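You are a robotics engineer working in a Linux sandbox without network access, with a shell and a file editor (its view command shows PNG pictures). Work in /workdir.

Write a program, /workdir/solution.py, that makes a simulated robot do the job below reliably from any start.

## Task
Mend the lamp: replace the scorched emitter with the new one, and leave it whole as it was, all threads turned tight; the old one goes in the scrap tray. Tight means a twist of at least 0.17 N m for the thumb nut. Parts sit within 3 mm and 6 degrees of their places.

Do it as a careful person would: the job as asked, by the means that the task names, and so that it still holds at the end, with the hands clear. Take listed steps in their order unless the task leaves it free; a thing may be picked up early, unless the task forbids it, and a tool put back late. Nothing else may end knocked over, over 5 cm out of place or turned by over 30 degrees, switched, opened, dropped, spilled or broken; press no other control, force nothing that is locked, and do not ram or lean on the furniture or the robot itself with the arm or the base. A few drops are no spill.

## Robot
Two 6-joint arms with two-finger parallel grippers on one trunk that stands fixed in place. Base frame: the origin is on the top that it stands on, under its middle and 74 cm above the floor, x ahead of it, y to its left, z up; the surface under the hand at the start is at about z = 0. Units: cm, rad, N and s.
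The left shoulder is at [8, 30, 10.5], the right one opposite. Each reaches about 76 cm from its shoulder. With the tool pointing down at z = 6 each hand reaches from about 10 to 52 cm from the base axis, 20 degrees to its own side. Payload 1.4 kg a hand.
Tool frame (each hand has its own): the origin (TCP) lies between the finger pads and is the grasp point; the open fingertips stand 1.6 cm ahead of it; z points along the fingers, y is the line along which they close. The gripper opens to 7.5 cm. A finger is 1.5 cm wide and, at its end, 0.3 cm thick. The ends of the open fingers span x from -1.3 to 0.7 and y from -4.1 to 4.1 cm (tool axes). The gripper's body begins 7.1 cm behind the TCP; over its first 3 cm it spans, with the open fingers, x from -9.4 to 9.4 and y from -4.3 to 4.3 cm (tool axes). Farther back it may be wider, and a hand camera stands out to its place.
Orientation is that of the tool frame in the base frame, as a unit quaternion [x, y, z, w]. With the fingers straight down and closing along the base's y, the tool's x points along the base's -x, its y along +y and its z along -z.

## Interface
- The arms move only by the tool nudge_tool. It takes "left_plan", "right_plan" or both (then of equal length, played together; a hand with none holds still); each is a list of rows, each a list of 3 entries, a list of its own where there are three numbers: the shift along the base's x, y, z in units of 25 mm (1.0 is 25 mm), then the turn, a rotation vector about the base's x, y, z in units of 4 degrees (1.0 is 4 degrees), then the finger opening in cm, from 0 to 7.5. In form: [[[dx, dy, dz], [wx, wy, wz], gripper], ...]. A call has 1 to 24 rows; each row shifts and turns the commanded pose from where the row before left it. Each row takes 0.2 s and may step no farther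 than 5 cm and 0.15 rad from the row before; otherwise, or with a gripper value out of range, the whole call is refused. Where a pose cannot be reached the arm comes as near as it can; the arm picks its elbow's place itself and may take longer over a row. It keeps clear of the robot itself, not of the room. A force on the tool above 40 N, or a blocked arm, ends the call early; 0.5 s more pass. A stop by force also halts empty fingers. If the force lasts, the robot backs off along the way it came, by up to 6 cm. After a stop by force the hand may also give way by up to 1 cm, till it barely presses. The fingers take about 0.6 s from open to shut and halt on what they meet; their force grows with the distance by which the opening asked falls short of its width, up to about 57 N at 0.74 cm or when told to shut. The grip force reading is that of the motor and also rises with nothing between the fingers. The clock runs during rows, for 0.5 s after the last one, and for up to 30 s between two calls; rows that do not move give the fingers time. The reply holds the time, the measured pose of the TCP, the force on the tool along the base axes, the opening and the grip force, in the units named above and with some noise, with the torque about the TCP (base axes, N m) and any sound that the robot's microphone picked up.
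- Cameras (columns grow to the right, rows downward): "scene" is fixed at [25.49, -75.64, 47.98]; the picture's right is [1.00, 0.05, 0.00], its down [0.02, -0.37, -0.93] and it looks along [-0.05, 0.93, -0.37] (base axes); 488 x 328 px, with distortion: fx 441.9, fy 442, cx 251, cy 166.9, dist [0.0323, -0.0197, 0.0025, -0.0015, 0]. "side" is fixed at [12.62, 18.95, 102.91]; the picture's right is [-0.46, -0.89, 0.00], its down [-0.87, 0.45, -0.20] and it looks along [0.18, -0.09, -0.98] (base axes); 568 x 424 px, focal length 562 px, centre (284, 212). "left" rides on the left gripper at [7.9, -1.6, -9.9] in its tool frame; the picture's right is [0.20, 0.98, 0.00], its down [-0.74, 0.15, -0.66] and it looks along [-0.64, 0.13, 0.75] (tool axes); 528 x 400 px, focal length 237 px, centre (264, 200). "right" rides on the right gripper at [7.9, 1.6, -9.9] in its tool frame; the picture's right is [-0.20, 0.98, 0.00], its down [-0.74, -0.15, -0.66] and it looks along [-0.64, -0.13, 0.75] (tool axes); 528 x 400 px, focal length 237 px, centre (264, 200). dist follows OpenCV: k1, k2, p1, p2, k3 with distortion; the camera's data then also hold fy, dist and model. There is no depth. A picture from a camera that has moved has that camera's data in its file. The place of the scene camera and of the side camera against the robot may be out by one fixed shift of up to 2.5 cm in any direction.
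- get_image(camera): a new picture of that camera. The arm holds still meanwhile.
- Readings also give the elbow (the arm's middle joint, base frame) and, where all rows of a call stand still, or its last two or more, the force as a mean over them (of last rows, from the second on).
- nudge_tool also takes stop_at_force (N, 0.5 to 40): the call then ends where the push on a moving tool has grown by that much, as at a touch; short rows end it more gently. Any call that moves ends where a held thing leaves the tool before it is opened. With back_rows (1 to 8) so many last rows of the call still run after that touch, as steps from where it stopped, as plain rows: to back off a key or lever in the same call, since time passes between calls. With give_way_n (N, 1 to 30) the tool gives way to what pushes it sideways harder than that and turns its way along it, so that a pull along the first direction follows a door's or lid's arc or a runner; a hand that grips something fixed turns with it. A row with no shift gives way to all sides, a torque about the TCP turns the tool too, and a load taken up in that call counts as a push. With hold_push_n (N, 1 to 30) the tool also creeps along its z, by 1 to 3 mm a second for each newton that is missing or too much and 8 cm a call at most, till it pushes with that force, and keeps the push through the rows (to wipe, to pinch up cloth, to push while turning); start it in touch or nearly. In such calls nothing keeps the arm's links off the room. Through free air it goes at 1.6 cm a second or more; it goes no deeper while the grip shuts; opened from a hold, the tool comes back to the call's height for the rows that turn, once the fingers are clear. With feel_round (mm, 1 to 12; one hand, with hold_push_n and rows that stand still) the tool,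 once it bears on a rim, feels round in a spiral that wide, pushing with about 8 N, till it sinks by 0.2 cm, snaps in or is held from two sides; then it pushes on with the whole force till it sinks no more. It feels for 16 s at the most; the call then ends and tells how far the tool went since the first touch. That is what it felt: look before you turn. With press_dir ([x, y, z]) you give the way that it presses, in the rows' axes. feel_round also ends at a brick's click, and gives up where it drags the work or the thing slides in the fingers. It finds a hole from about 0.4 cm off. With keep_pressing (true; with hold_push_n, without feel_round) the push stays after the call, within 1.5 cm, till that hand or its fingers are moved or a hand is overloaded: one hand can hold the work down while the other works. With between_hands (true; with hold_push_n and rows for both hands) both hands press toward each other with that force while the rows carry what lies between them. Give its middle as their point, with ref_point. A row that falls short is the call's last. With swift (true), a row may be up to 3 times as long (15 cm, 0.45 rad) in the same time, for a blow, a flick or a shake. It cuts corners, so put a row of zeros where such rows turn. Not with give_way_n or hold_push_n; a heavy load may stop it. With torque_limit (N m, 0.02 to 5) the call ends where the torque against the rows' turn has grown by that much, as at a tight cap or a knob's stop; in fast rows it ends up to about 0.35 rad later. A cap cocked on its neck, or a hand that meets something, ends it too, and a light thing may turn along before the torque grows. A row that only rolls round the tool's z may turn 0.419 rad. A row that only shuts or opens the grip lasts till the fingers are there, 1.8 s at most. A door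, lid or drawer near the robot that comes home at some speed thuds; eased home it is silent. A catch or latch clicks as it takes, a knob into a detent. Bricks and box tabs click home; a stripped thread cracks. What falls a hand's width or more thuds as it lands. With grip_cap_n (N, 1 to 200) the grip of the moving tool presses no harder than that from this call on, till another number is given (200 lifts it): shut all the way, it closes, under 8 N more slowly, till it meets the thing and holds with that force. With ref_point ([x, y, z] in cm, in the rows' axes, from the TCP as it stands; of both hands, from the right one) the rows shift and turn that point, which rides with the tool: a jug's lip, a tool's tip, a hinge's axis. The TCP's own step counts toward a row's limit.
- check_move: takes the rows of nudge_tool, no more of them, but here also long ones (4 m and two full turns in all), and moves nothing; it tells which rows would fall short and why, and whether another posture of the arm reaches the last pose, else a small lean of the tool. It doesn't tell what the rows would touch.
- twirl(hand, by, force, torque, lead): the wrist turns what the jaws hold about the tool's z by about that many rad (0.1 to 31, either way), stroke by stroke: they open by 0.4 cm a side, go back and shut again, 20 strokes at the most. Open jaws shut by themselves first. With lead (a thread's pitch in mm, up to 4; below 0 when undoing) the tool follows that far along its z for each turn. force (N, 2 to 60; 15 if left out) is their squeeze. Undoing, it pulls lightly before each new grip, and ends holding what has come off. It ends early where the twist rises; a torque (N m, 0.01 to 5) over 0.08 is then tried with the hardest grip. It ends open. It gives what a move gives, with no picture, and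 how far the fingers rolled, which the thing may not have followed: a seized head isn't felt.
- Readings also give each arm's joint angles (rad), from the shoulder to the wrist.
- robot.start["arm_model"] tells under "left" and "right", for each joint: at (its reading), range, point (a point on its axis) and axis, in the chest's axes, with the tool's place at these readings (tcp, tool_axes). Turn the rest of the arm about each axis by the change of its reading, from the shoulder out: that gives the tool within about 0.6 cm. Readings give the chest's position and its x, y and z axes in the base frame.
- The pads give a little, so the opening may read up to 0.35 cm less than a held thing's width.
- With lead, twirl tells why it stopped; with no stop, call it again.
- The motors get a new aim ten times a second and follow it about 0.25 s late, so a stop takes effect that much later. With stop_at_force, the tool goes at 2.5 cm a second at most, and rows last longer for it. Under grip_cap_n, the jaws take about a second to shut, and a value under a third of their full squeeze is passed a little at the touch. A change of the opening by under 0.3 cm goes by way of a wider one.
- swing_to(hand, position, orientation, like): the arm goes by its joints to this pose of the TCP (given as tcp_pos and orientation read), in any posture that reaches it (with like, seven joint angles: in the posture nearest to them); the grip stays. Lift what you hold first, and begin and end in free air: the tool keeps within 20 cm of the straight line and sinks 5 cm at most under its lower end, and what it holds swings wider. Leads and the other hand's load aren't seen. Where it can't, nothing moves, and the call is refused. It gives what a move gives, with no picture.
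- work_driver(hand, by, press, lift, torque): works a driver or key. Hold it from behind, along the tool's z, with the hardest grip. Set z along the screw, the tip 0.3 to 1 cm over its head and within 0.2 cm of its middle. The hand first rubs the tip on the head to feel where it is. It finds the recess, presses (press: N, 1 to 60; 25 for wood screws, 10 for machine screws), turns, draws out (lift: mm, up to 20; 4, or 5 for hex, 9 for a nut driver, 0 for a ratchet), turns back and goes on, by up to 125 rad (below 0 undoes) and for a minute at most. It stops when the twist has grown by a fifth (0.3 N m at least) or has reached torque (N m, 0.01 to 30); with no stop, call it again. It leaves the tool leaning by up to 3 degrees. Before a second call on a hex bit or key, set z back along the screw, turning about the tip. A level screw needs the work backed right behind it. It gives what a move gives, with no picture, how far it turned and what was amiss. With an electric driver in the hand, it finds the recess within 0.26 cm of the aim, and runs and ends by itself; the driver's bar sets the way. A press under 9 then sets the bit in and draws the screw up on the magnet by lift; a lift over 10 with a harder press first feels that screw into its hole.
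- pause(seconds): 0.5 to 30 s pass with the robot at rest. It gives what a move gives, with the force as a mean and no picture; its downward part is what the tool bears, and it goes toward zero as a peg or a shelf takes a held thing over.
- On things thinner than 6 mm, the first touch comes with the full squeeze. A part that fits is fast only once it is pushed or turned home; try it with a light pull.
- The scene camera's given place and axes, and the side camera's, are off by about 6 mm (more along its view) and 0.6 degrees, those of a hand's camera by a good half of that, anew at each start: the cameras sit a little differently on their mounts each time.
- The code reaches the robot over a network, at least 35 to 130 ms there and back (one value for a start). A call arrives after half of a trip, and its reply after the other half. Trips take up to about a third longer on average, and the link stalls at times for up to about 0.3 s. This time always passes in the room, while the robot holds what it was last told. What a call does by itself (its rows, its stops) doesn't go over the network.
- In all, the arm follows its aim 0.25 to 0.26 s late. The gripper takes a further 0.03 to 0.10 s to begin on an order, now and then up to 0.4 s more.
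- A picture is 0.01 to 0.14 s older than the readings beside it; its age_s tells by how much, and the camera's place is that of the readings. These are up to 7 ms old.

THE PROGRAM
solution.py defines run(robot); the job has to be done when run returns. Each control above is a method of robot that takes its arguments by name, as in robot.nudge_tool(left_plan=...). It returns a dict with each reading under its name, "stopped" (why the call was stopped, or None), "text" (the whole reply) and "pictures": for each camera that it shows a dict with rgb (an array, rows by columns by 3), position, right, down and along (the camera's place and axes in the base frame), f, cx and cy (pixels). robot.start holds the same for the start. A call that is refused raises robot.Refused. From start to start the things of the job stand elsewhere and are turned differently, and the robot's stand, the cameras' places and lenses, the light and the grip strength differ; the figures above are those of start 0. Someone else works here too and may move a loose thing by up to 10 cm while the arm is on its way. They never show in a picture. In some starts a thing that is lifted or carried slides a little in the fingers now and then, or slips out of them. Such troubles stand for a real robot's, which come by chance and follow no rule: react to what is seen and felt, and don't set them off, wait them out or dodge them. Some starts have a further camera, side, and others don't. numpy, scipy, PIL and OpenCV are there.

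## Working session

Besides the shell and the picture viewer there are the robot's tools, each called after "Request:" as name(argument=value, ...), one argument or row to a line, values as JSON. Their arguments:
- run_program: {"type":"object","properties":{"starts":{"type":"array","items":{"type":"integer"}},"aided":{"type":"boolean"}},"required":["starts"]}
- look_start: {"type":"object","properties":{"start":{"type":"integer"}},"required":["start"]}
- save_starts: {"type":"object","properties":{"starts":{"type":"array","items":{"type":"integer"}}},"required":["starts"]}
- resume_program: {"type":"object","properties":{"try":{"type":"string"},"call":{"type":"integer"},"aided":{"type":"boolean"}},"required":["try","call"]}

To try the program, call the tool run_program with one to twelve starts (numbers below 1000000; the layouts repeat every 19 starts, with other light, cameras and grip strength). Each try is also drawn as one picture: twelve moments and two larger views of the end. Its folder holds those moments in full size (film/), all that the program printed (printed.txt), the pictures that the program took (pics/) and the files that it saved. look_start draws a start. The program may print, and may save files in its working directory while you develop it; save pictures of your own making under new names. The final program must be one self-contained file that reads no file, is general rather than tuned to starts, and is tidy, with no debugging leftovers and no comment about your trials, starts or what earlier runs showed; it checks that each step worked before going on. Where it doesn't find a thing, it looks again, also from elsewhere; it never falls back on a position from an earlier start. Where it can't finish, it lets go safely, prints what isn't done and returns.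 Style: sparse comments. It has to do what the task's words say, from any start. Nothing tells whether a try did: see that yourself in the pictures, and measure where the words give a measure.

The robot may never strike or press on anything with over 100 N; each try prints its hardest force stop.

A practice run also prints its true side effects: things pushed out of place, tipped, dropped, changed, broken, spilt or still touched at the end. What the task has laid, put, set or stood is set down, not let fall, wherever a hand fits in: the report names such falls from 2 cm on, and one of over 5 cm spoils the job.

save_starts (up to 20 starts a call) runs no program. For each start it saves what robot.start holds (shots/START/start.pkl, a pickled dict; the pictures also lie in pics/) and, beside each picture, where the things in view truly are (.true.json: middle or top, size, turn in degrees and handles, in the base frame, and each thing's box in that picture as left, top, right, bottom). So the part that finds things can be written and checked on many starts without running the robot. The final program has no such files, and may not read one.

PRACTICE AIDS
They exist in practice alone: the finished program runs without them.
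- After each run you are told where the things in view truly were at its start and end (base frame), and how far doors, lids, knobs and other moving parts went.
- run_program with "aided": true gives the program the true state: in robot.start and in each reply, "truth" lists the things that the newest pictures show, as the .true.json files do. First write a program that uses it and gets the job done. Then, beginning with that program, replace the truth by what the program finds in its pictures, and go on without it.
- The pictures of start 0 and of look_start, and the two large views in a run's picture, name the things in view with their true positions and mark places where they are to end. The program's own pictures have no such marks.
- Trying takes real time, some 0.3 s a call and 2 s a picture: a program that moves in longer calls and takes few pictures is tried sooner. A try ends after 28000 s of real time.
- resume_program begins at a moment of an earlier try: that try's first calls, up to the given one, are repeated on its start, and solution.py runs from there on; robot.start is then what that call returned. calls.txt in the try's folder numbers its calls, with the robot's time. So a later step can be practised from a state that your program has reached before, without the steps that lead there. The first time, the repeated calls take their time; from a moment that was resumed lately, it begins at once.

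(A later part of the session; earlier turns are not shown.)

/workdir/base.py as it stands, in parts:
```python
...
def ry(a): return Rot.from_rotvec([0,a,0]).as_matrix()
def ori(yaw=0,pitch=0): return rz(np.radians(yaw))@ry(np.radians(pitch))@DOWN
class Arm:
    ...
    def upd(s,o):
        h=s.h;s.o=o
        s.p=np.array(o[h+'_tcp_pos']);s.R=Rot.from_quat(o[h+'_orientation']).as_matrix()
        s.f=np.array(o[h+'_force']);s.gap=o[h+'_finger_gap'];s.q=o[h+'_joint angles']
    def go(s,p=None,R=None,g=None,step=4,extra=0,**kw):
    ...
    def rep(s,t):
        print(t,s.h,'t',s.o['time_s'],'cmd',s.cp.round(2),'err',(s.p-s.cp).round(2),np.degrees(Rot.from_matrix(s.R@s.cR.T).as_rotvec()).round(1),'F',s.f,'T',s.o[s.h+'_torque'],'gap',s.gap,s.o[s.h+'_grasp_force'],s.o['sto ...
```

Request:
run_program(
  starts=[0],
  aided=true,
)

```text
start 0: the program ran to its end; ended at 12 s after 15 calls; force stops 0; side effects: none; picture: runs/002_start0/film.png
truly, at the start (base frame, cm): new emitter middle [20.9, 11.8, 0.6], turned 94.0 degrees; window frame middle [33.8, 19.5, 6.7], turned -90.0 degrees; thumb nut middle [33.8, 22.9, 7.9], turned -90.0 degrees; thumb nut middle [33.8, 16.1, 7.9], turned -90.0 degrees; scorched emitter middle [33.8, 19.5, 5.6], turned -90.0 degrees; lamp scrap top [34.8, -9.5, 0.4], turned -90.0 degrees; dosing tip middle [40.8, -35.3, 2.6], turned -90.0 degrees; dosing tip middle [40.8, -39.5, 2.6], turned -90.0 degrees; check valve middle [30.8, -34.5, 1.5], turned -90.0 degrees; tip board middle [40.8, -39.5, 0.9], turned -90.0 degrees; check valve middle [31.4, -39.5, 1.5], turned -90.0 degrees; dosing tip middle [40.8, -43.7, 2.6], turned -90.0 degrees; check valve middle [30.8, -44.5, 1.5], turned -90.0 degrees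; leaflet middle [62.5, 28.1, 13.3], turned -74.0 degrees; scrap tray middle [34.8, -9.5, 1.5], turned -90.0 degrees; leaflet middle [62.7, -62.5, 13.3], turned -90.0 degrees
truly, at the end (base frame, cm): new emitter middle [20.9, 11.8, 0.6], turned 94.0 degrees; window frame middle [33.8, 19.5, 6.7], turned -90.0 degrees; thumb nut middle [33.8, 22.9, 7.9], turned -90.0 degrees; thumb nut middle [33.8, 16.1, 7.9], turned -90.0 degrees; scorched emitter middle [33.8, 19.5, 5.6], turned -90.0 degrees; lamp scrap top [34.8, -9.5, 0.4], turned -90.0 degrees; dosing tip middle [40.8, -35.3, 2.6], turned -90.0 degrees; dosing tip middle [40.8, -39.5, 2.6], turned -90.0 degrees; check valve middle [30.8, -34.5, 1.5], turned -90.0 degrees; tip board middle [40.8, -39.5, 0.9], turned -90.0 degrees; check valve middle [31.4, -39.5, 1.5], turned -90.0 degrees; dosing tip middle [40.8, -43.7, 2.6], turned -90.0 degrees; check valve middle [30.8, -44.5, 1.5], turned -90.0 degrees; scrap tray middle [34.8, -9.5, 1.5], turned -90.0 degrees; leaflet middle [62.7, -62.5, 13.3], turned -90.0 degrees; leaflet middle [62.5, 28.1, 13.3], turned -74.0 degrees
{'name': 'new emitter', 'centre': [20.9, 11.8, 0.6], 'size': [4.0, 3.6, 1.2], 'yaw': 94.0, 'tilt': 0, 'foot_top_z': [0.0, 1.2]}, {'name': 'window frame', 'centre': [33.8, 19.5, 6.7], 'size': [9.2, 4.4, 1.0], 'yaw': -90.0, 'tilt': 0, 'foot_top_z': [6.2, 7.2]}, {'name': 'thumb nut', 'centre': [33.8, 22.9, 7.9], 'size': [2.4, 2.4, 1.5], 'yaw': -90.0, 'tilt': 0, 'foot_top_z': [7.2, 8.7]}, {'name': 'thumb nut', 'centre': [33.8, 16.1, 7.9], 'size': [2.4, 2.4, 1.5], 'yaw': -90.0, 'tilt': 0, 'foot_top_z': [7.2, 8.7]}, {'name': 'scorched emitter', 'centre': [33.8, 19.5, 5.6], 'size': [4.0, 3.6, 1.2], 'yaw': -90.0, 'tilt': 0, 'foot_top_z':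 [5.0, 6.2]}, {'name': 'lamp scrap', 'top': [34.8, -9.5, 0.4], 'size': [9.4, 12.4], 'yaw': -90.0}, {'name': 'dosing tip', 'centre': [40.8, -35.3, 2.6], 'size': [1.1, 1.1, 3.2], 'yaw': -90.0, 'tilt': 0, 'foot_top_z': [1.0, 4.2]}, {'name': 'dosing tip', 'centre': [40.8, -39.5, 2.6], 'size': [1.1, 1.1, 3.2], 'yaw': -90.0, 'tilt': 0, 'foot_top_z': [1.0, 4.2]}, {'name': 'check valve', 'centre': [30.8, -34.5, 1.5], 'size': [1.4, 1.4, 3.0], 'yaw': -90.0, 'tilt': 0, 'foot_top_z': [0.0, 3.0]}, {'name': 'tip board', 'centre': [40.8, -39.5, 0.9], 'size': [12.8, 4.4, 1.7], 'yaw': -90.0, 'tilt': 0, 'foot_top_z': [0.0, 1.7]}, {'name': 'check valve', 'centre': [31.4, -39.5, 1.5], 'size': [1.4, 1.4, 3.0], 'yaw': -90.0, 'tilt': 0, 'foot_top_z': [0.0, 3.0]}, {'name': 'dosing tip', 'centre': [40.8, -43.7, 2.6], 'size': [1.1, 1.1, 3.2], 'yaw': -90.0, 'tilt': 0, 'foot_top_z': [1.0, 4.2]}, {'name': 'check valve', 'centre': [30.8, -44.5, 1.5], 'size': [1.4, 1.4, 3.0], 'yaw': -90.0, 'tilt': 0, 'foot_top_z': [0.0, 3.0]}, {'name': 'scrap tray', 'centre': [34.8, -9.5, 1.5], 'size': [10.0, 13.0, 3.0], 'yaw': -90.0, 'tilt': 0, 'foot_top_z': [0.0, 3.0]}, {'name': 'leaflet', 'centre': [62.7, -62.5, 13.3], 'size': [42.0, 19.3, 26.5], 'yaw': -90.0, 'tilt': 0, 'foot_top_z': [0.0, 26.5]}, {'name': 'leaflet', 'centre': [62.5, 28.1, 13.3], 'size': [42.0, 19.3, 26.5], 'yaw': -74.0, 'tilt': 0, 'foot_top_z': [0.0, 26.5]}]
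['Refused', '__class__', '__delattr__', '__dict__', '__dir__', '__doc__', '__eq__', '__firstlineno__', '__format__', '__ge__', '__getattr__', '__getattribute__', '__getstate__', '__gt__', '__hash__', '__init__', '__init_subclass__', '__le__', '__lt__', '__module__', '__ne__', '__new__', '__reduce__', '__reduce_ex__', '__repr__', '__setattr__', '__sizeof__', '__static_attributes__', '__str__', '__subclasshook__', '__weakref__', '_answer', '_n', 'start']
```

```bash
cd /workdir/runs; ls . 002_start0 002_start0/*/; cut -c1-260 002_start0/printed.txt | head -70; cat 002_start0/calls.txt | cut -c1-150
```

```text
.:
002_start0

002_start0:
calls.txt
film
film.png
pics
printed.txt
solution.py

002_start0/film/:
00_0s.png
01_0s.png
02_6s.png
03_6s.png
04_6s.png
05_6s.png
06_12s.png
07_12s.png
08_12s.png
09_12s.png
10_12s.png
11_12s.png

002_start0/pics/:
000_left.json
000_left.png
000_right.json
000_right.png
000_scene.json
000_scene.png
000_side.json
000_side.png
002_left.json
002_left.png
004_left.json
004_left.png
006_left.json
006_left.png
010_left.json
010_left.png
012_left.json
012_left.png
014_left.json
014_left.png
017_left.json
017_left.png
go left t 1.6 cmd [35. 27. 22.] err [-0.26 -0.34  0.14] [-0.5  0.3 -1.4] F [2.3 0.7 2.9] T [0.01, 0.07, -0.06] gap 7.5 0.1 None []
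time_s: 1.6
left_tcp_pos: [34.74, 26.66, 22.14]
left_orientation: [-0.074, 0.974, 0.012, 0.213]
left_force: [2.3, 0.7, 2.9]
left_torque: [0.01, 0.07, -0.06]
left_finger_gap: 7.5
left_grasp_force: 0.1
left_joint angles: [0.14, -0.093, 0.0, 1.536, 1.283, 1.682, 0.267]
left_elbow: [5.59, 30.11, 36.79]
right_tcp_pos: [39.84, -29.27, 12.16]
right_orientation: [0.004, 1.0, 0.007, -0.009]
right_force: [-0.2, -0.3, -0.9]
right_torque: [0.01, 0.01, 0.01]
right_finger_gap: 7.5
right_grasp_force: 0.1
right_joint angles: [0.012, 0.452, 0.0, 1.286, 1.422, 1.557, 0.019]
right_elbow: [19.48, -29.8, 34.29]
left joints allow a turn about the tool's z of: [2.443, -1.745]
chest position: [-0.02, 0.02, 10.51]
chest axes: [[1.0, 0.0, 0.0], [0.0, 1.0, 0.0], [0.0, 0.0, 1.0]]
dict_keys(['stopped', 'text', 'time_s', 'left_tcp_pos', 'left_orientation', 'left_force', 'left_torque', 'left_finger_gap', 'left_grasp_force', 'left_joint angles', 'left_elbow', 'right_tcp_pos', 'right_orientation', 'right_force', 'right_torque', 'right_finge
taken
dict_keys(['stopped', 'text', 'taken', 'truth', 'pictures'])
go left t 3.2 cmd [43. 36. 18.] err [-1.18  0.02 -0.47] [0.4 1.8 1.8] F [-3.4 -0.3 -2.4] T [0.01, 0.06, 0.07] gap 7.5 0.0 None []
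go left t 4.8 cmd [46. 22. 18.] err [-0.37 -0.21  0.21] [-1.  -0.7 -2.2] F [-3.6  1.  -3.9] T [0.05, -0.04, -0.07] gap 7.5 0.0 None []
go left t 6.2 cmd [40. 22. 18.] err [ 2.03 -0.1   0.07] [ 1.3 -9.8  4. ] F [-5.8  0.4 -4.5] T [0.01, -0.09, 0.06] gap 7.5 0.1 None []
go left t 7.2 cmd [33.8 19.5 16. ] err [1.48 0.49 0.08] [ 1.4 -6.3  1.5] F [ 1.3 -0.8  3.2] T [0.1, -0.03, -0.09] gap 7.5 0.2 None []
go left t 8.2 cmd [33.8 19.5 12. ] err [ 1.1   0.55 -0.09] [ 1.8 -5.2  2.2] F [ 2.8 -0.7 -0.1] T [0.06, 0.03, -0.04] gap 7.5 0.0 None []
go left t 10.4 cmd [21.  11.8 12. ] err [ 1.96 -0.06  0.04] [-4.7 -5.7  4.6] F [ 2.3 -2.6  1.1] T [0.08, -0.06, 0.03] gap 7.5 0.1 None []
go left t 11.6 cmd [21.  11.8  4.5] err [1.23 0.77 0.31] [-3.8 -5.1  3.6] F [ 0.1 -0.2  0.1] T [0.06, 0.04, 0.07] gap 7.5 0.1 None []
[{'name': 'new emitter', 'centre': [20.9, 11.8, 0.6], 'size': [4.0, 3.6, 1.2], 'yaw': 94.0, 'tilt': 0, 'foot_top_z': [0.0, 1.2]}, {'name': 'window frame', 'centre': [33.8, 19.5, 6.7], 'size': [9.2, 4.4, 1.0], 'yaw': -90.0, 'tilt': 0, 'foot_top_z': [6.2, 7.2]},
['Refused', '__class__', '__delattr__', '__dict__', '__dir__', '__doc__', '__eq__', '__firstlineno__', '__format__', '__ge__', '__getattr__', '__getattribute__', '__getstate__', '__gt__', '__hash__', '__init__', '__init_subclass__', '__le__', '__lt__', '__modu
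1 1.6 s nudge_tool
2 1.7 s get_image
3 3.2 s nudge_tool
4 3.3 s get_image
5 4.8 s nudge_tool
6 4.9 s get_image
7 6.2 s nudge_tool
8 7.2 s nudge_tool
9 7.4 s get_image
10 8.2 s nudge_tool
11 8.4 s get_image
12 10.4 s nudge_tool
13 10.6 s get_image
14 11.6 s nudge_tool
15 11.8 s get_image
```

```bash
cd /workdir; cat > tile.py <<'E'
import cv2,numpy as np,sys,os
# tile.py out cols scale [crop x0,y0,x1,y1] files...
out,cols,sc=sys.argv[1],int(sys.argv[2]),float(sys.argv[3]);fs=sys.argv[4:]
crop=None
if ',' in fs[0]: crop=[int(v) for v in fs[0].split(',')];fs=fs[1:]
ims=[]
for f in fs:
    im=cv2.imread(f)
    if crop: im=im[crop[1]:crop[3],crop[0]:crop[2]]
    im=cv2.resize(im,None,fx=sc,fy=sc,interpolation=cv2.INTER_CUBIC if sc>=1 else cv2.INTER_AREA)
    if ims: im=cv2.resize(im,ims[0].shape[1::-1])
    p=f.split('/');cv2.putText(im,(p[-3][-9:]+'/' if len(p)>2 else '')+p[-1][:-4],(3,14),0,0.45,(0,255,255),1)
    ims.append(im)
while len(ims)%cols: ims.append(ims[0]*0)
cv2.imwrite(out,np.vstack([np.hstack(ims[i:i+cols]) for i in range(0,len(ims),cols)]))
E
python3 tile.py pics/a.png 2 1.6 runs/002_start0/pics/{002,004,006,010}_left.png; python3 tile.py pics/b.png 2 1.6 runs/002_start0/pics/{012,014,017}_left.png; sed -n 21,24p runs/002_start0/printed.txt | cut -c1-700
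```

```text
chest axes: [[1.0, 0.0, 0.0], [0.0, 1.0, 0.0], [0.0, 0.0, 1.0]]
dict_keys(['stopped', 'text', 'time_s', 'left_tcp_pos', 'left_orientation', 'left_force', 'left_torque', 'left_finger_gap', 'left_grasp_force', 'left_joint angles', 'left_elbow', 'right_tcp_pos', 'right_orientation', 'right_force', 'right_torque', 'right_finger_gap', 'right_grasp_force', 'right_joint angles', 'right_elbow', "left joints allow a turn about the tool's z of", 'chest position', 'chest axes', 'truth', 'pictures'])
taken
dict_keys(['stopped', 'text', 'taken', 'truth', 'pictures'])
```

View /workdir/pics/a.png

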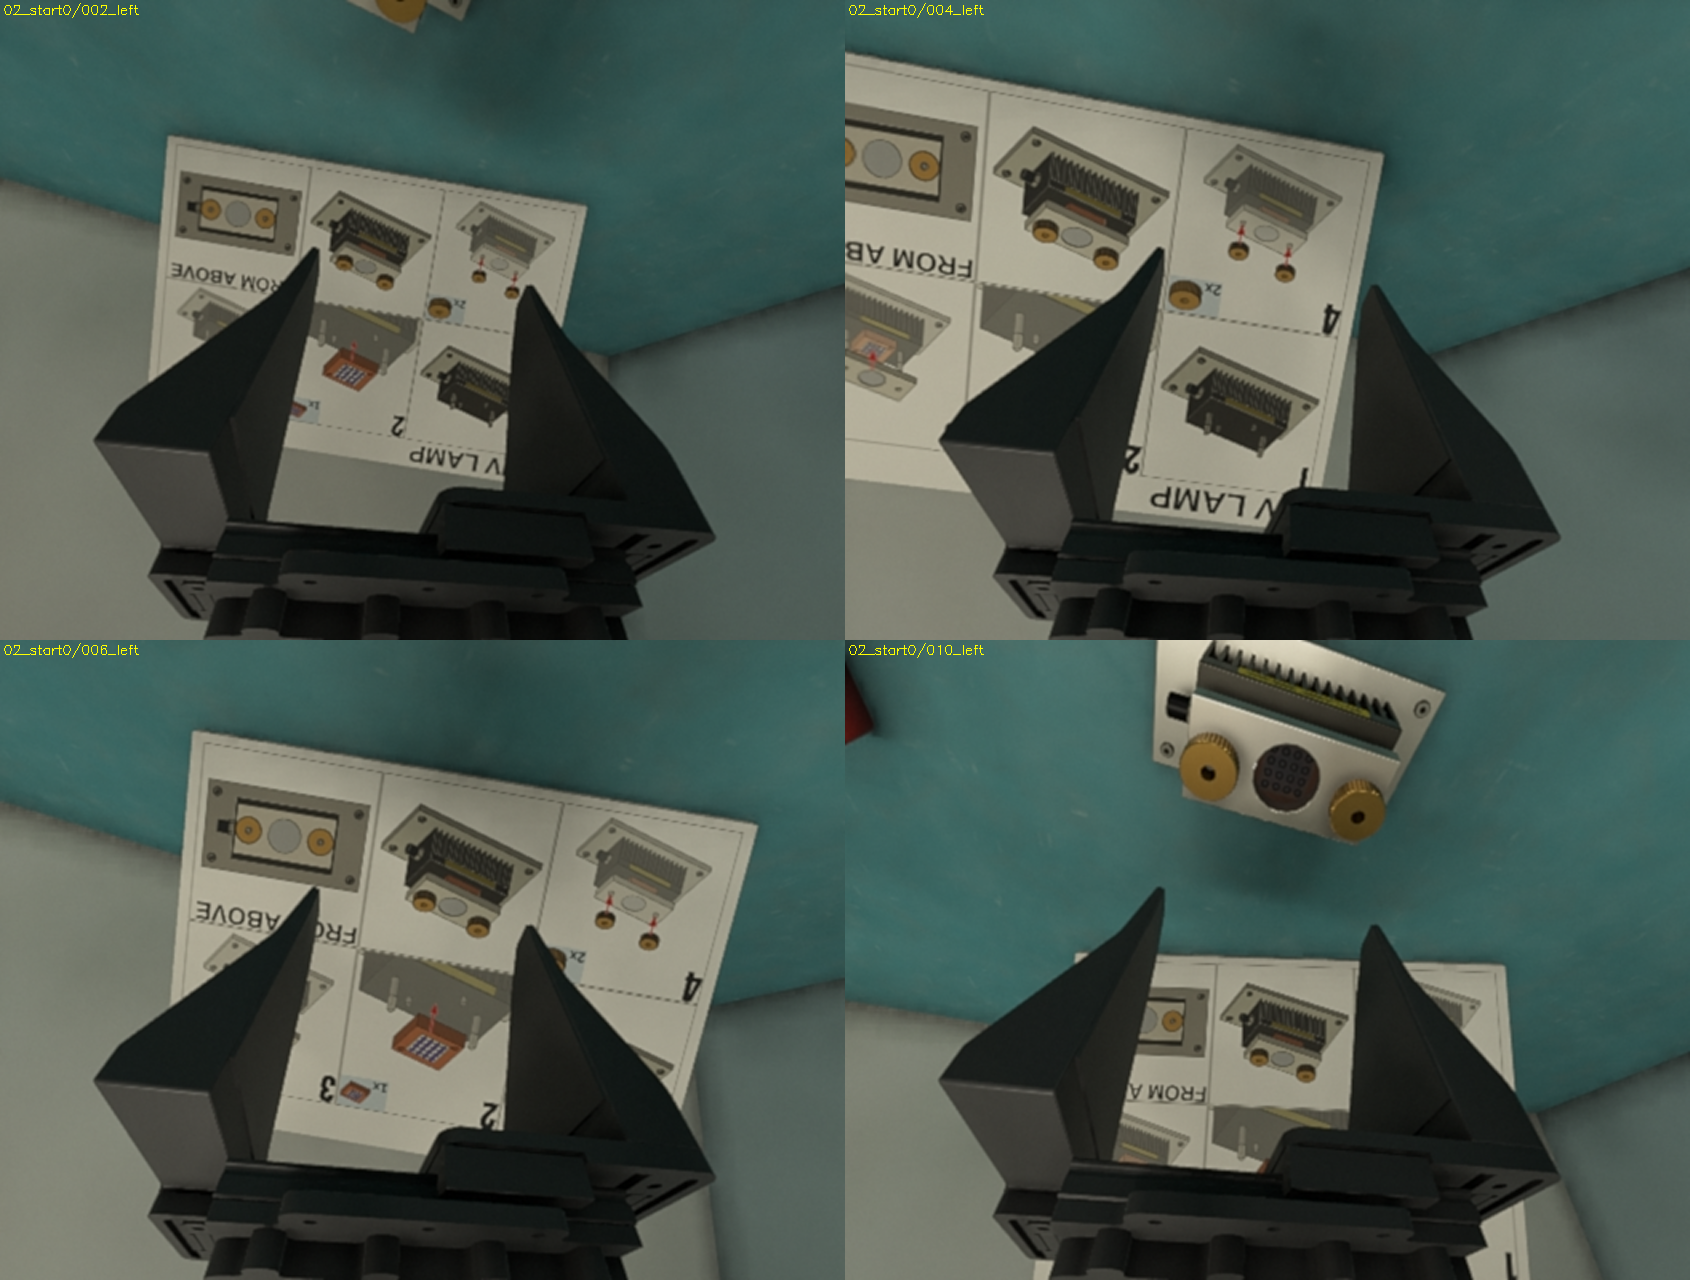

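View /workdir/pics/b.png

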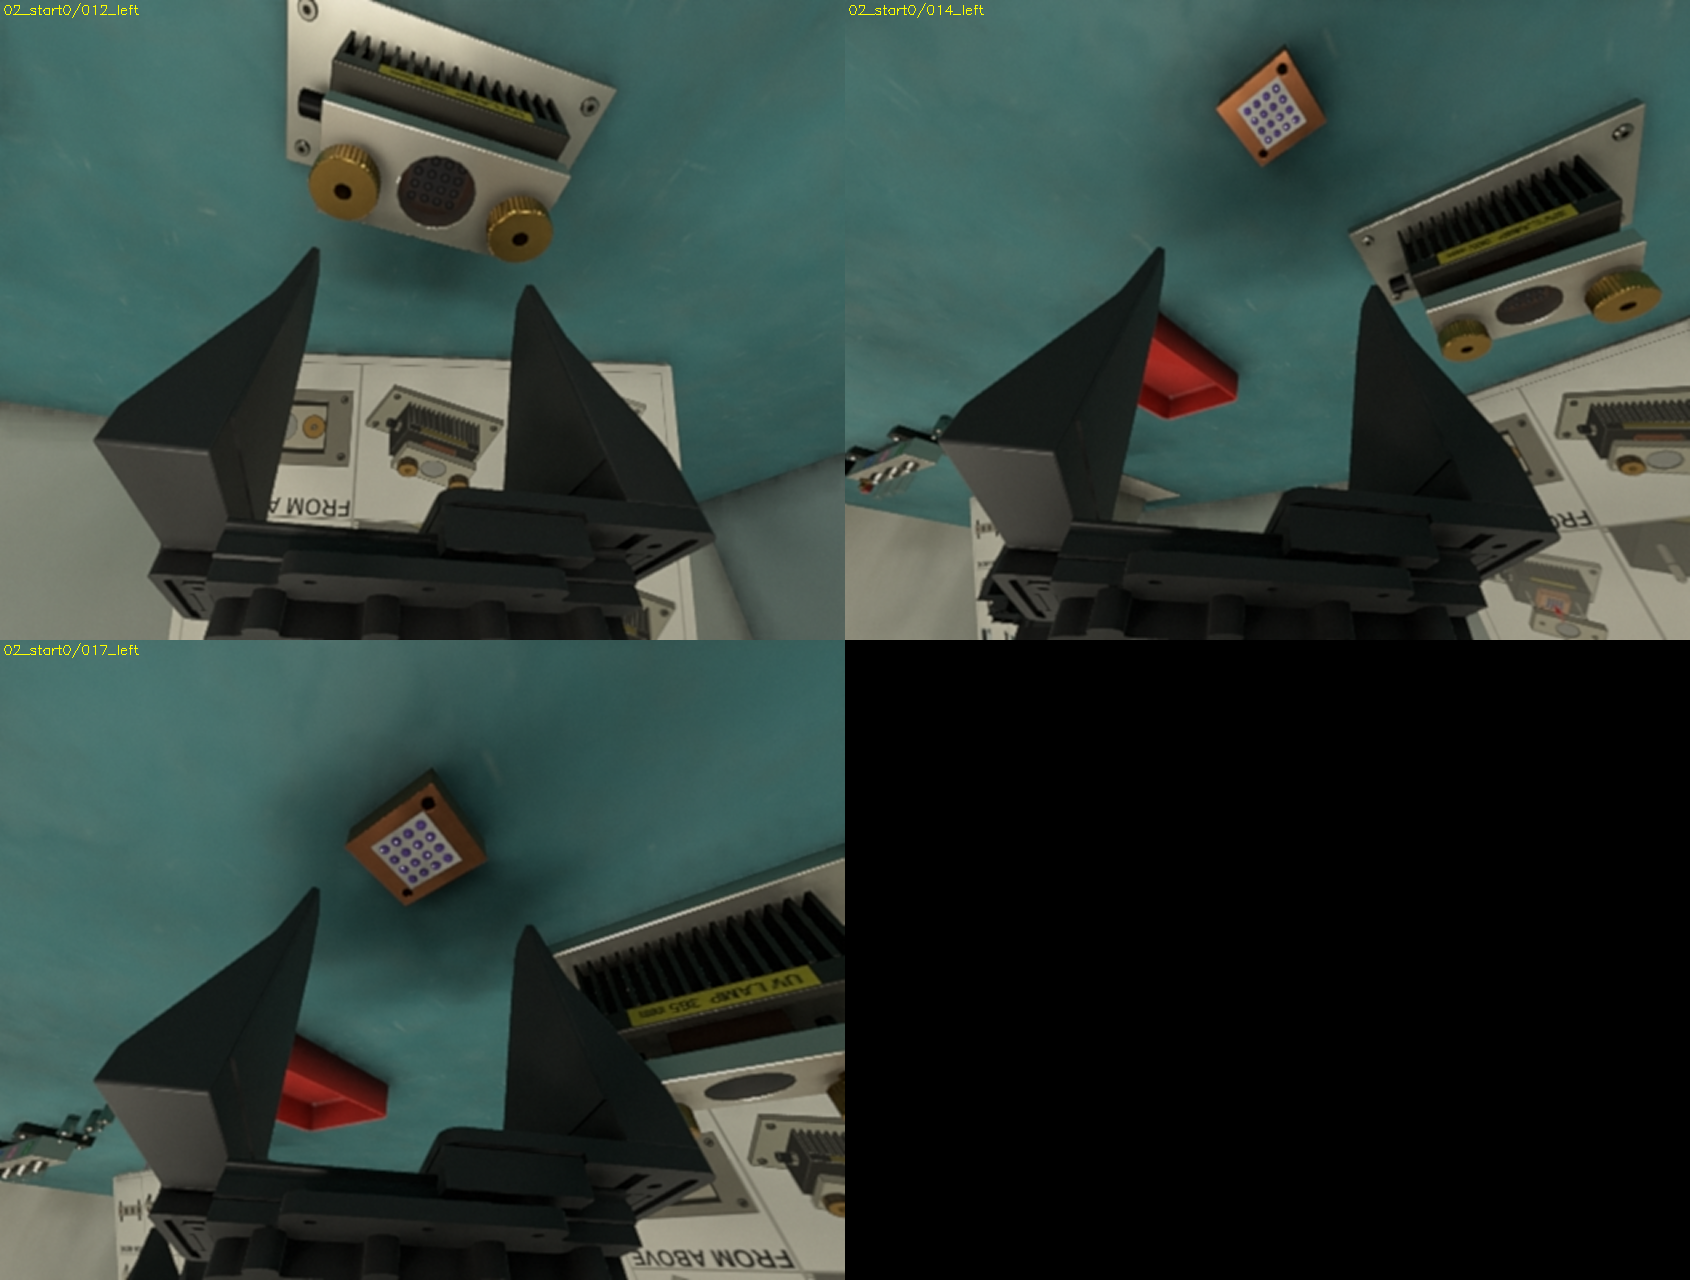

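```bash
cd /workdir; cat > logw.py <<'E'

class Logged:
    def __init__(s,r):
        s._r=r;s.start=r.start;s.Refused=r.Refused;s.f=open('log.pkl','wb');s._w('start',{},r.start)
    def _w(s,n,k,o):
        import pickle
        o=dict(o);o['pictures']={c:{**p,'rgb':cv2.imencode('.png',p['rgb'])[1].tobytes()} for c,p in o.get('pictures',{}).items()}
        pickle.dump((n,k,o),s.f);s.f.flush()
    def __getattr__(s,n):
        def f(**k):
            o=getattr(s._r,n)(**k);s._w(n,k,o);return o
        return f
E
cat > util.py <<'E'
import pickle,glob,cv2,numpy as np
from scipy.spatial.transform import Rotation as Rot
np.set_printoptions(precision=3,suppress=True,linewidth=200)
def load(run,pics=True):
    d=glob.glob(f'/workdir/runs/{int(run):03d}_*')[0] if str(run).isdigit() else run
    f=open(glob.glob(d+'/**/log.pkl',recursive=True)[0],'rb');L=[]
    while True:
        try:n,k,o=pickle.load(f)
        except EOFError:break
        if pics:
            for p in o.get('pictures',{}).values(): p['rgb']=cv2.imdecode(np.frombuffer(p['rgb'],np.uint8),1)
        L.append((n,k,o))
    return L
class Kin:
    def __init__(s,start,h):
        m=start['arm_model'][h];ix=[0,1,3,4,5,6];s.ix=ix
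        c=np.array([0,0,10.5])
        s.at=np.array(m['at'])[ix];s.pt=np.array(m['point'])[ix]+c;s.ax=np.array(m['axis'])[ix];s.ax/=np.linalg.norm(s.ax,axis=1)[:,None]
        s.rng=np.array(m['range'])[ix];s.p=np.array(m['tcp'])+c;s.R=Rot.from_matrix(np.array(m['tool_axes']).T).as_matrix()
    def fk(s,q,jac=False):
        R=np.eye(3);t=np.zeros(3);A=[];P=[]
        for i in range(6):
            A.append(R@s.ax[i]);P.append(R@s.pt[i]+t)
            Ri=Rot.from_rotvec(s.ax[i]*(q[i]-s.at[i])).as_matrix()
            t=t+R@(s.pt[i]-Ri@s.pt[i]);R=R@Ri
        p=R@s.p+t
        if jac: A=np.array(A);return p,R@s.R,np.vstack([np.cross(A,p-np.array(P)).T,A.T])
        return p,R@s.R
    def ik(s,p,R,q):
        q=np.array(q,float)
        for i in range(50):
            a,B,J=s.fk(q,True);e=np.r_[p-a,Rot.from_matrix(R@B.T).as_rotvec()]
            if abs(e).max()<1e-6:break
            d=np.linalg.solve(J,e);q+=d/max(1,abs(d).max()/0.3)
        return q
E
cat > body.py <<'E'
def run(robot):
    robot=Logged(robot)
    a=Arm(robot,'left')
    a.go([30,22,18],ori(0,0))
    a.go();a.go();a.go(extra=5)
    a.upd(robot.pause(seconds=2));a.rep('pause')
    for ax in range(3):
        for sg in (1,-1):
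            for i in range(6):
                a.go(a.cp+np.eye(3)[ax]*0.1*sg)
    for sg in (1,-1,-1,1):
        for i in range(5):
            a.go(R=ry(np.radians(sg*2))@a.cR)
    for sg in (1,-1,-1,1):
        a.go(R=ry(np.radians(sg*20))@a.cR);a.go()
    for sg in (1,-1,-1,1):
        a.go(a.cp+[0,8*sg,0]);a.go()
E
cat base.py logw.py body.py > solution.py
```

```text
(no output)
```

Request:
run_program(
  starts=[2],
  aided=true,
)

```text
start 2: the program ran to its end; ended at 73 s after 77 calls; force stops 0; side effects: none; picture: runs/003_start2/film.png
truly, at the start (base frame, cm): new emitter middle [29.1, 5.1, 0.6], turned 160.0 degrees; window frame middle [28.8, -5.5, 6.7], turned -90.0 degrees; thumb nut middle [28.8, -2.1, 7.9], turned -90.0 degrees; thumb nut middle [28.8, -8.9, 7.9], turned -90.0 degrees; scorched emitter middle [28.8, -5.5, 5.6], turned -90.0 degrees; lamp scrap top [35.4, -24.6, 0.4], turned -7.0 degrees; scrap tray middle [35.4, -24.6, 1.5], turned -7.0 degrees; leaflet middle [54.6, 6.9, 13.3], turned -79.0 degrees
truly, at the end (base frame, cm): new emitter middle [29.1, 5.1, 0.6], turned 160.0 degrees; window frame middle [28.8, -5.5, 6.7], turned -90.0 degrees; thumb nut middle [28.8, -2.1, 7.9], turned -90.0 degrees; thumb nut middle [28.8, -8.9, 7.9], turned -90.0 degrees; scorched emitter middle [28.8, -5.5, 5.6], turned -90.0 degrees; lamp scrap top [35.4, -24.6, 0.4], turned -7.0 degrees; scrap tray middle [35.4, -24.6, 1.5], turned -7.0 degrees; leaflet middle [54.6, 6.9, 13.3], turned -79.0 degrees
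.06, 0.0] gap 7.5 0.0 None []
go left t 55.9 cmd [30. 22. 18.] err [-0.16  0.03 -1.34] [ 0.1 -8.4  0.2] F [-3.6  0.2 -4. ] T [-0.01, -0.05, 0.01] gap 7.5 0.1 None []
go left t 56.7 cmd [30. 22. 18.] err [-0.07 -0.04 -1.33] [ 0.2 -8.6  0.1] F [-3.7  0.4 -2.1] T [0.08, -0.03, 0.04] gap 7.5 0.0 None []
go left t 57.8 cmd [30. 22. 18.] err [-0.02  0.02 -1.49] [  0.4 -18.3   0.2] F [-3.4  0.8 -2.9] T [0.02, -0.07, 0.04] gap 7.5 0.1 None []
go left t 58.8 cmd [30. 22. 18.] err [-0.24  0.01 -1.41] [  0.2 -17.7   0.1] F [-3.1 -0.3 -2.5] T [0.02, -0.09, 0.03] gap 7.5 0.1 None []
go left t 60.1 cmd [30. 22. 18.] err [-0.74  0.03 -0.98] [ -0.9 -15.1  -0.8] F [2.  0.3 1.7] T [-0.02, 0.04, -0.05] gap 7.5 0.1 None []
go left t 61.0 cmd [30. 22. 18.] err [-0.15 -0.02 -0.96] [ -0.7 -16.6  -0.5] F [2.4 0.3 2.3] T [-0.01, 0.07, -0.06] gap 7.5 0.0 None []
go left t 62.2 cmd [30. 22. 18.] err [-0.77 -0.01 -1.18] [ -0.6 -15.   -1.2] F [0.8 0.1 2.7] T [-0.01, 0.09, -0.1] gap 7.5 0.0 None []
go left t 63.1 cmd [30. 22. 18.] err [-0.2  -0.02 -0.98] [ -0.6 -16.6  -0.6] F [2.  0.3 2.1] T [-0.02, 0.11, -0.02] gap 7.5 0.0 None []
go left t 64.3 cmd [30. 22. 18.] err [ 0.44 -0.07 -1.51] [  0.1 -19.3   0.5] F [-1.9 -0.5 -1.8] T [0.02, -0.04, 0.08] gap 7.5 0.1 None []
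go left t 65.2 cmd [30. 22. 18.] err [-0.18 -0.05 -1.49] [  0.  -17.7   0.2] F [-2.5  0.5 -2.9] T [0.03, -0.05, 0.06] gap 7.5 0.0 None []
go left t 66.3 cmd [30. 30. 18.] err [ 0.52  0.11 -0.98] [  0.8 -18.2   2.5] F [1.9 0.6 2.1] T [-0.04, -0.01, 0.01] gap 7.5 0.0 None []
go left t 67.2 cmd [30. 30. 18.] err [ 0.49  0.11 -1.05] [  0.2 -18.1   0.5] F [ 2.2 -1.2  1. ] T [0.04, -0.05, 0.04] gap 7.5 0.0 None []
go left t 68.2 cmd [30. 22. 18.] err [-0.54 -0.07 -1.61] [ -1.6 -16.8  -2.5] F [-2.6  1.  -2.6] T [0.01, -0.03, -0.04] gap 7.5 0.1 None []
go left t 69.1 cmd [30. 22. 18.] err [-0.41 -0.07 -1.57] [ -1.  -17.1  -0.7] F [-3.4  0.6 -2.7] T [-0.07, -0.01, -0.07] gap 7.5 0.1 None []
go left t 70.2 cmd [30. 14. 18.] err [-0.29 -0.09 -1.54] [ -1.7 -17.   -2.2] F [-1.4  1.2 -2.1] T [-0.02, 0.0, -0.01] gap 7.5 0.0 None []
go left t 71.0 cmd [30. 14. 18.] err [-0.39 -0.02 -1.51] [ -1.1 -17.1  -0.7] F [-1.4  1.7 -3. ] T [-0.07, -0.01, -0.05] gap 7.5 0.0 None []
go left t 72.1 cmd [30. 22. 18.] err [ 0.22  0.02 -0.9 ] [  0.3 -18.2   2.3] F [1.9 0.3 1.6] T [-0.02, -0.01, 0.03] gap 7.5 0.0 None []
go left t 73.0 cmd [30. 22. 18.] err [ 0.13  0.04 -0.97] [  0.  -17.8   0.6] F [ 1.9 -0.6  3.5] T [0.04, 0.02, 0.07] gap 7.5 0.0 None []
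```

```bash
cd /workdir; cat > an1.py <<'E'
from util import *
import sys
L=load(sys.argv[1],False);h='left'
K=Kin(L[0][2],h)
o=L[0][2];cp=np.array(o[h+'_tcp_pos']);cR=Rot.from_quat(o[h+'_orientation']).as_matrix()
for i,(n,k,o) in enumerate(L[1:]):
    if h+'_tcp_pos' not in o: continue
    for r in k.get(h+'_plan',[]):
        cp=cp+np.array(r[0])*2.5;cR=Rot.from_rotvec(np.radians(np.array(r[1])*4)).as_matrix()@cR
    q=np.array(o[h+'_joint angles'])[K.ix];qc=K.ik(cp,cR,q)
    R=Rot.from_quat(o[h+'_orientation']).as_matrix()
    ex=[l for l in o['text'].split('\n') if not l.startswith(('left','right','time','chest'))]
    print(i,cp.round(1),'e',(np.array(o[h+'_tcp_pos'])-cp).round(2),np.degrees(Rot.from_matrix(R@cR.T).as_rotvec()).round(1),'dq',np.round((q-qc)*1000).astype(int),'q4',q[3],*ex)
E
python3 an1.py 3 | head -64
```

```text
0 [30. 22. 18.] e [ 0.85 -0.25 -0.2 ] [-1.3 -0.8 -1.6] dq [ -5  16 -12 -23 -18 -33] q4 1.518
1 [30. 22. 18.] e [ 0.62 -0.21 -0.32] [-0.7 -0.5 -0.3] dq [ -3  14  -5 -19 -11  -9] q4 1.522
2 [30. 22. 18.] e [ 0.61 -0.21 -0.32] [-0.7 -0.2 -0.5] dq [ -3  14  -3 -19 -11  -9] q4 1.522
3 [30. 22. 18.] e [ 0.6  -0.22 -0.33] [-0.7 -0.2 -0.5] dq [ -3  14  -3 -19 -11  -9] q4 1.522
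4 [30. 22. 18.] e [ 0.57 -0.22 -0.33] [-0.7 -0.2 -0.5] dq [ -2  14  -3 -19 -11  -9] q4 1.522
5 [30.1 22.  18. ] e [ 0.47 -0.22 -0.33] [-0.7 -0.2 -0.5] dq [ -2  10   1 -20 -11  -9] q4 1.522
6 [30.2 22.  18. ] e [ 0.37 -0.22 -0.33] [-0.7 -0.2 -0.3] dq [ -1   7   5 -20 -11  -8] q4 1.522
7 [30.3 22.  18. ] e [ 0.28 -0.22 -0.34] [-0.7 -0.2 -0.3] dq [  0   3   9 -21 -11  -7] q4 1.522
8 [30.4 22.  18. ] e [ 0.18 -0.22 -0.34] [-0.6 -0.2 -0.3] dq [  1  -1  13 -21 -11  -6] q4 1.522
9 [30.5 22.  18. ] e [ 0.09 -0.2  -0.34] [-0.6 -0.2 -0.3] dq [  1  -5  18 -22  -9  -5] q4 1.522
10 [30.6 22.  18. ] e [-0.01 -0.19 -0.33] [-0.6 -0.2 -0.3] dq [  2  -8  22 -20  -9  -4] q4 1.524
11 [30.5 22.  18. ] e [ 0.08 -0.22 -0.33] [-0.6 -0.2 -0.3] dq [  2  -5  18 -22  -9  -5] q4 1.522
12 [30.4 22.  18. ] e [ 0.18 -0.22 -0.33] [-0.6 -0.2 -0.3] dq [  1  -1  13 -21  -9  -6] q4 1.522
13 [30.3 22.  18. ] e [ 0.27 -0.22 -0.33] [-0.6 -0.2 -0.3] dq [  0   3   9 -21  -9  -7] q4 1.522
14 [30.2 22.  18. ] e [ 0.36 -0.22 -0.33] [-0.6 -0.3 -0.3] dq [ -1   7   5 -18  -9  -8] q4 1.524
15 [30.1 22.  18. ] e [ 0.46 -0.22 -0.33] [-0.6 -0.3 -0.3] dq [ -2  10   1 -18  -9  -9] q4 1.524
16 [30. 22. 18.] e [ 0.55 -0.22 -0.33] [-0.6 -0.3 -0.3] dq [ -2  14  -1 -19  -9  -9] q4 1.522
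17 [30.  22.1 18. ] e [ 0.55 -0.31 -0.33] [-0.6 -0.3 -0.3] dq [  1  15  -3 -19  -9  -6] q4 1.522
18 [30.  22.2 18. ] e [ 0.57 -0.37 -0.32] [-0.6 -0.3 -0.3] dq [  3  14  -4 -19  -9  -3] q4 1.522
19 [30.  22.3 18. ] e [ 0.57 -0.44 -0.33] [-0.6 -0.3 -0.2] dq [  4  15  -5 -19  -9   0] q4 1.522
20 [30.  22.4 18. ] e [ 0.57 -0.49 -0.36] [-0.6 -0.3 -0.1] dq [  6  16  -6 -19  -9   4] q4 1.522
21 [30.  22.5 18. ] e [ 0.56 -0.58 -0.36] [-0.6 -0.2 -0.1] dq [  9  17  -7 -19  -9   7] q4 1.522
22 [30.  22.6 18. ] e [ 0.49 -0.65 -0.4 ] [-0.6 -0.2 -0.1] dq [ 12  17  -3 -19  -9  10] q4 1.522
23 [30.  22.5 18. ] e [ 0.48 -0.55 -0.4 ] [-0.6 -0.2 -0.1] dq [  9  14  -2 -19  -9   7] q4 1.522
24 [30.  22.4 18. ] e [ 0.47 -0.45 -0.4 ] [-0.6 -0.2 -0.1] dq [  6  13  -1 -19  -9   4] q4 1.522
25 [30.  22.3 18. ] e [ 0.46 -0.36 -0.4 ] [-0.6 -0.2 -0.1] dq [  2  12   0 -19  -9   0] q4 1.522
26 [30.  22.2 18. ] e [ 0.43 -0.3  -0.37] [-0.6 -0.2 -0.2] dq [  3  11   1 -17  -9  -3] q4 1.524
27 [30.  22.1 18. ] e [ 0.42 -0.22 -0.37] [-0.6 -0.1 -0.3] dq [  0  10   2 -17  -9  -6] q4 1.524
28 [30. 22. 18.] e [ 0.4  -0.15 -0.37] [-0.6 -0.1 -0.3] dq [ -2   9   4 -17  -9  -9] q4 1.524
29 [30.  22.  18.1] e [ 0.4  -0.15 -0.47] [-0.6 -0.1 -0.3] dq [ -2   8   9 -22  -9  -7] q4 1.524
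30 [30.  22.  18.2] e [ 0.4  -0.18 -0.57] [-0.6 -0.1 -0.3] dq [ -2   8  14 -26  -9  -7] q4 1.524
31 [30.  22.  18.3] e [ 0.4  -0.19 -0.67] [-0.6 -0.1 -0.3] dq [ -2   7  20 -32  -9  -7] q4 1.522
32 [30.  22.  18.4] e [ 0.38 -0.19 -0.77] [-0.6 -0.1 -0.2] dq [ -2   6  25 -34  -9  -5] q4 1.524
33 [30.  22.  18.5] e [ 0.38 -0.19 -0.87] [-0.6 -0.1 -0.2] dq [ -2   5  30 -38  -9  -5] q4 1.524
34 [30.  22.  18.6] e [ 0.38 -0.19 -0.97] [-0.6 -0.1 -0.2] dq [ -2   4  35 -42  -9  -5] q4 1.524
35 [30.  22.  18.5] e [ 0.38 -0.2  -0.87] [-0.6 -0.1 -0.2] dq [ -2   5  30 -38  -9  -5] q4 1.524
36 [30.  22.  18.4] e [ 0.39 -0.2  -0.77] [-0.6 -0.2 -0.2] dq [ -2   6  25 -36  -9  -5] q4 1.522
37 [30.  22.  18.3] e [ 0.33 -0.18 -0.7 ] [-0.6  0.  -0.2] dq [ -2   7  24 -32  -9  -5] q4 1.522
38 [30.  22.  18.2] e [ 0.25 -0.17 -0.73] [-0.5  0.2 -0.2] dq [ -2   6  22 -28  -9  -5] q4 1.522
39 [30.  22.  18.1] e [ 0.18 -0.14 -0.71] [-0.5  0.3 -0.2] dq [ -2   6  23 -24  -9  -5] q4 1.522
40 [30. 22. 18.] e [ 0.15 -0.11 -0.69] [-0.3  0.6 -0.2] dq [ -2   7  21 -19  -9  -5] q4 1.522
41 [30. 22. 18.] e [ 0.12 -0.1  -0.69] [-0.3 -1.3 -0.2] dq [  3 -21  46 -48  -2   0] q4 1.524
42 [30. 22. 18.] e [ 0.13 -0.09 -0.69] [-0.4 -3.3 -0.2] dq [  7 -51  73 -79   7   5] q4 1.524
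43 [30. 22. 18.] e [ 0.12 -0.09 -0.7 ] [-0.4 -5.2 -0.2] dq [  11  -81  100 -109   16   11] q4 1.524
44 [30. 22. 18.] e [ 0.11 -0.05 -0.67] [-0.5 -7.2  0. ] dq [  14 -111  126 -140   24   16] q4 1.524
45 [30. 22. 18.] e [ 0.1  -0.04 -0.68] [-0.3 -9.2  0. ] dq [  18 -139  152 -170   31   22] q4 1.524
46 [30. 22. 18.] e [-0.1   0.03 -1.12] [-0.3 -6.6  0. ] dq [  14 -113  149 -149   24   16] q4 1.515
47 [30. 22. 18.] e [-0.1  -0.04 -1.08] [-0.6 -6.1 -0.2] dq [  12 -105  142 -141   18   11] q4 1.492
48 [30. 22. 18.] e [-0.12 -0.01 -1.09] [-1.  -6.1 -0.2] dq [   8 -110  147 -146   11    5] q4 1.457
49 [30. 22. 18.] e [-0.11 -0.04 -1.12] [-0.8 -6.  -0.3] dq [  12 -107  146 -143   14    7] q4 1.429
50 [30. 22. 18.] e [-0.21 -0.02 -1.04] [-0.9 -6.3 -0.1] dq [  14 -113  147 -143   16   10] q4 1.398
51 [30. 22. 18.] e [-0.11 -0.02 -1.04] [-0.7 -6.1 -0.4] dq [  13 -108  142 -141   19    6] q4 1.37
52 [30. 22. 18.] e [-0.21 -0.06 -1.03] [-0.6 -6.3 -0.1] dq [  18 -113  147 -141   23   12] q4 1.339
53 [30. 22. 18.] e [-0.09 -0.04 -1.03] [-0.9 -6.2 -0.3] dq [  13 -110  143 -141   19    7] q4 1.307
54 [30. 22. 18.] e [-0.05 -0.09 -1.06] [-0.7 -6.4 -0.5] dq [  20 -109  147 -145   25    7] q4 1.272
55 [30. 22. 18.] e [-0.15 -0.06 -1.05] [-0.8 -6.2 -0.4] dq [  19 -111  145 -142   21    7] q4 1.244
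56 [30. 22. 18.] e [-0.06 -0.05 -1.13] [-0.7 -8.2 -0.3] dq [  23 -139  176 -176   34   14] q4 1.241
57 [30. 22. 18.] e [-0.08  0.02 -1.32] [-0.1 -8.1 -0.1] dq [  27 -139  183 -181   45   19] q4 1.267
58 [30. 22. 18.] e [-0.1  -0.06 -1.27] [ 0.2 -8.5 -0.2] dq [  32 -140  182 -181   51   24] q4 1.299
59 [30. 22. 18.] e [-0.16  0.03 -1.34] [ 0.1 -8.4  0.2] dq [  27 -146  189 -185   48   25] q4 1.326
60 [30. 22. 18.] e [-0.07 -0.04 -1.33] [ 0.2 -8.6  0.1] dq [  31 -141  185 -185   49   30] q4 1.356
61 [30. 22. 18.] e [-0.02  0.02 -1.49] [  0.4 -18.3   0.2] dq [  40 -280  306 -335   77   59] q4 1.508
62 [30. 22. 18.] e [-0.24  0.01 -1.41] [  0.2 -17.7   0.1] dq [  40 -280  304 -325   72   53] q4 1.518
63 [30. 22. 18.] e [-0.74  0.03 -0.98] [ -0.9 -15.1  -0.8] dq [  47 -267  285 -272   64   26] q4 1.269
```

```bash
cd /workdir; sed -n '/^class Kin/,$p' util.py > kin.py; cat > body.py <<'E'
def run(robot):
    robot=Logged(robot)
    a=Arm(robot,'left');K=Kin(robot.start,'left')
    a.go([32,22,9],ori(0,0))
    q0=K.ik(a.cp,a.cR,np.array(a.q)[K.ix])
    t=0
    for sg,n in ((1,12),(-1,24),(1,24),(-1,12)):
        for i in range(n):
            t+=sg*0.003
            a.go(*K.fk(q0+t*np.array([1,1,-1,1.5,1.5,1.5])))
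    rng=np.random.default_rng(0)
    for i in range(14):
        a.go(*K.fk(q0+rng.uniform(-1,1,6)*0.05));a.go();a.go()
E
cat base.py kin.py logw.py body.py > solution.py
```

```text
(no output)
```

Request:
run_program(
  starts=[2],
  aided=true,
)

```text
start 2: the program ran to its end; ended at 101 s after 115 calls; force stops 0; side effects: none; picture: runs/004_start2/film.png
truly, at the start (base frame, cm): new emitter middle [29.1, 5.1, 0.6], turned 160.0 degrees; window frame middle [28.8, -5.5, 6.7], turned -90.0 degrees; thumb nut middle [28.8, -2.1, 7.9], turned -90.0 degrees; thumb nut middle [28.8, -8.9, 7.9], turned -90.0 degrees; scorched emitter middle [28.8, -5.5, 5.6], turned -90.0 degrees; lamp scrap top [35.4, -24.6, 0.4], turned -7.0 degrees; scrap tray middle [35.4, -24.6, 1.5], turned -7.0 degrees; leaflet middle [54.6, 6.9, 13.3], turned -79.0 degrees
truly, at the end (base frame, cm): new emitter middle [29.1, 5.1, 0.6], turned 160.0 degrees; window frame middle [28.8, -5.5, 6.7], turned -90.0 degrees; thumb nut middle [28.8, -2.1, 7.9], turned -90.0 degrees; thumb nut middle [28.8, -8.9, 7.9], turned -90.0 degrees; scorched emitter middle [28.8, -5.5, 5.6], turned -90.0 degrees; lamp scrap top [35.4, -24.6, 0.4], turned -7.0 degrees; scrap tray middle [35.4, -24.6, 1.5], turned -7.0 degrees; leaflet middle [54.6, 6.9, 13.3], turned -79.0 degrees
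4] err [-0.18 -0.52  0.85] [-1.4 -0.3  0.9] F [ 0.1 -0.1  1.3] T [-0.06, 0.08, 0.03] gap 7.5 0.1 None []
go left t 87.1 cmd [32.18 23.95  7.44] err [-0.03 -0.43  0.7 ] [-1.2 -0.5  0.4] F [ 0.  -0.6  1.5] T [-0.04, 0.05, 0.03] gap 7.5 0.0 None []
go left t 88.0 cmd [32.18 23.95  7.44] err [-0.04 -0.42  0.69] [-1.2 -0.5  0.4] F [ 0.1 -0.9  2.4] T [-0.03, 0.04, 0.04] gap 7.5 0.1 None []
go left t 88.8 cmd [31.49 22.32 10.13] err [ 0.01  0.54 -1.07] [1.4 1.3 0.8] F [-0.4  0.  -2.3] T [0.03, -0.09, 0.04] gap 7.5 0.1 None []
go left t 89.7 cmd [31.49 22.32 10.13] err [-0.17  0.44 -0.85] [1.2 1.4 0.8] F [-0.6  0.4 -1.9] T [0.05, -0.06, 0.03] gap 7.5 0.1 None []
go left t 90.5 cmd [31.49 22.32 10.13] err [-0.17  0.44 -0.84] [1.1 1.4 0.7] F [-0.8  1.5 -0.4] T [0.04, -0.07, 0.08] gap 7.5 0.1 None []
go left t 91.4 cmd [32.89 21.62 10.71] err [-0.67  0.55 -0.74] [ 1.   2.3 -0.6] F [-0.8  0.  -2. ] T [0.03, 0.03, -0.08] gap 7.5 0.1 None []
go left t 92.3 cmd [32.89 21.62 10.71] err [-0.65  0.48 -0.74] [ 1.   2.3 -0. ] F [-0.6  1.3 -2. ] T [0.06, 0.03, -0.05] gap 7.5 0.0 None []
go left t 93.1 cmd [32.89 21.62 10.71] err [-0.65  0.47 -0.73] [ 1.   2.3 -0. ] F [-0.4  1.6 -0.8] T [0.05, 0.04, -0.02] gap 7.5 0.0 None []
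go left t 94.0 cmd [33.49 22.53  7.96] err [-0.35 -0.4   0.7 ] [-0.8  0.1 -1.4] F [-0.1 -0.4  1.5] T [-0.05, 0.09, -0.02] gap 7.5 0.0 None []
go left t 94.8 cmd [33.49 22.53  7.96] err [-0.15 -0.35  0.6 ] [-0.7 -0.4 -1.2] F [-0.6 -1.1  1.5] T [-0.05, 0.06, -0.02] gap 7.5 0.2 None []
go left t 95.7 cmd [33.49 22.53  7.96] err [-0.16 -0.34  0.59] [-0.7 -0.3 -1.2] F [-1.7 -0.8  0.4] T [-0.02, 0.08, -0.05] gap 7.5 0.1 None []
go left t 96.5 cmd [32.19 22.11  7.8 ] err [ 0.71 -0.07  0.58] [-1.1 -2.2 -0.3] F [0.8 0.1 2.4] T [-0.04, -0.04, -0.08] gap 7.5 0.1 None []
go left t 97.4 cmd [32.19 22.11  7.8 ] err [ 0.65 -0.05  0.54] [-1.  -2.  -0.3] F [0.7 0.8 0.7] T [-0.04, -0.02, -0.06] gap 7.5 0.1 None []
go left t 98.3 cmd [32.19 22.11  7.8 ] err [ 0.64 -0.06  0.53] [-1.  -2.  -0.3] F [-0.1  1.8  1.3] T [-0.06, -0.03, -0.02] gap 7.5 0.1 None []
go left t 99.2 cmd [30.96 20.97  8.57] err [ 0.6  -0.09 -0.48] [-0.1  0.1  0.7] F [ 3.2 -0.5  0.7] T [0.03, -0.05, 0.03] gap 7.5 0.0 None []
go left t 100.0 cmd [30.96 20.97  8.57] err [ 0.58 -0.12 -0.34] [-0.1  0.   0.6] F [ 4.3 -0.7  0.4] T [0.01, -0.05, 0.04] gap 7.5 0.0 None []
go left t 100.9 cmd [30.96 20.97  8.57] err [ 0.57 -0.12 -0.34] [-0.1  0.   0.6] F [ 3.9 -0.8  0.9] T [-0.05, -0.08, -0.01] gap 7.5 0.1 None []
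```

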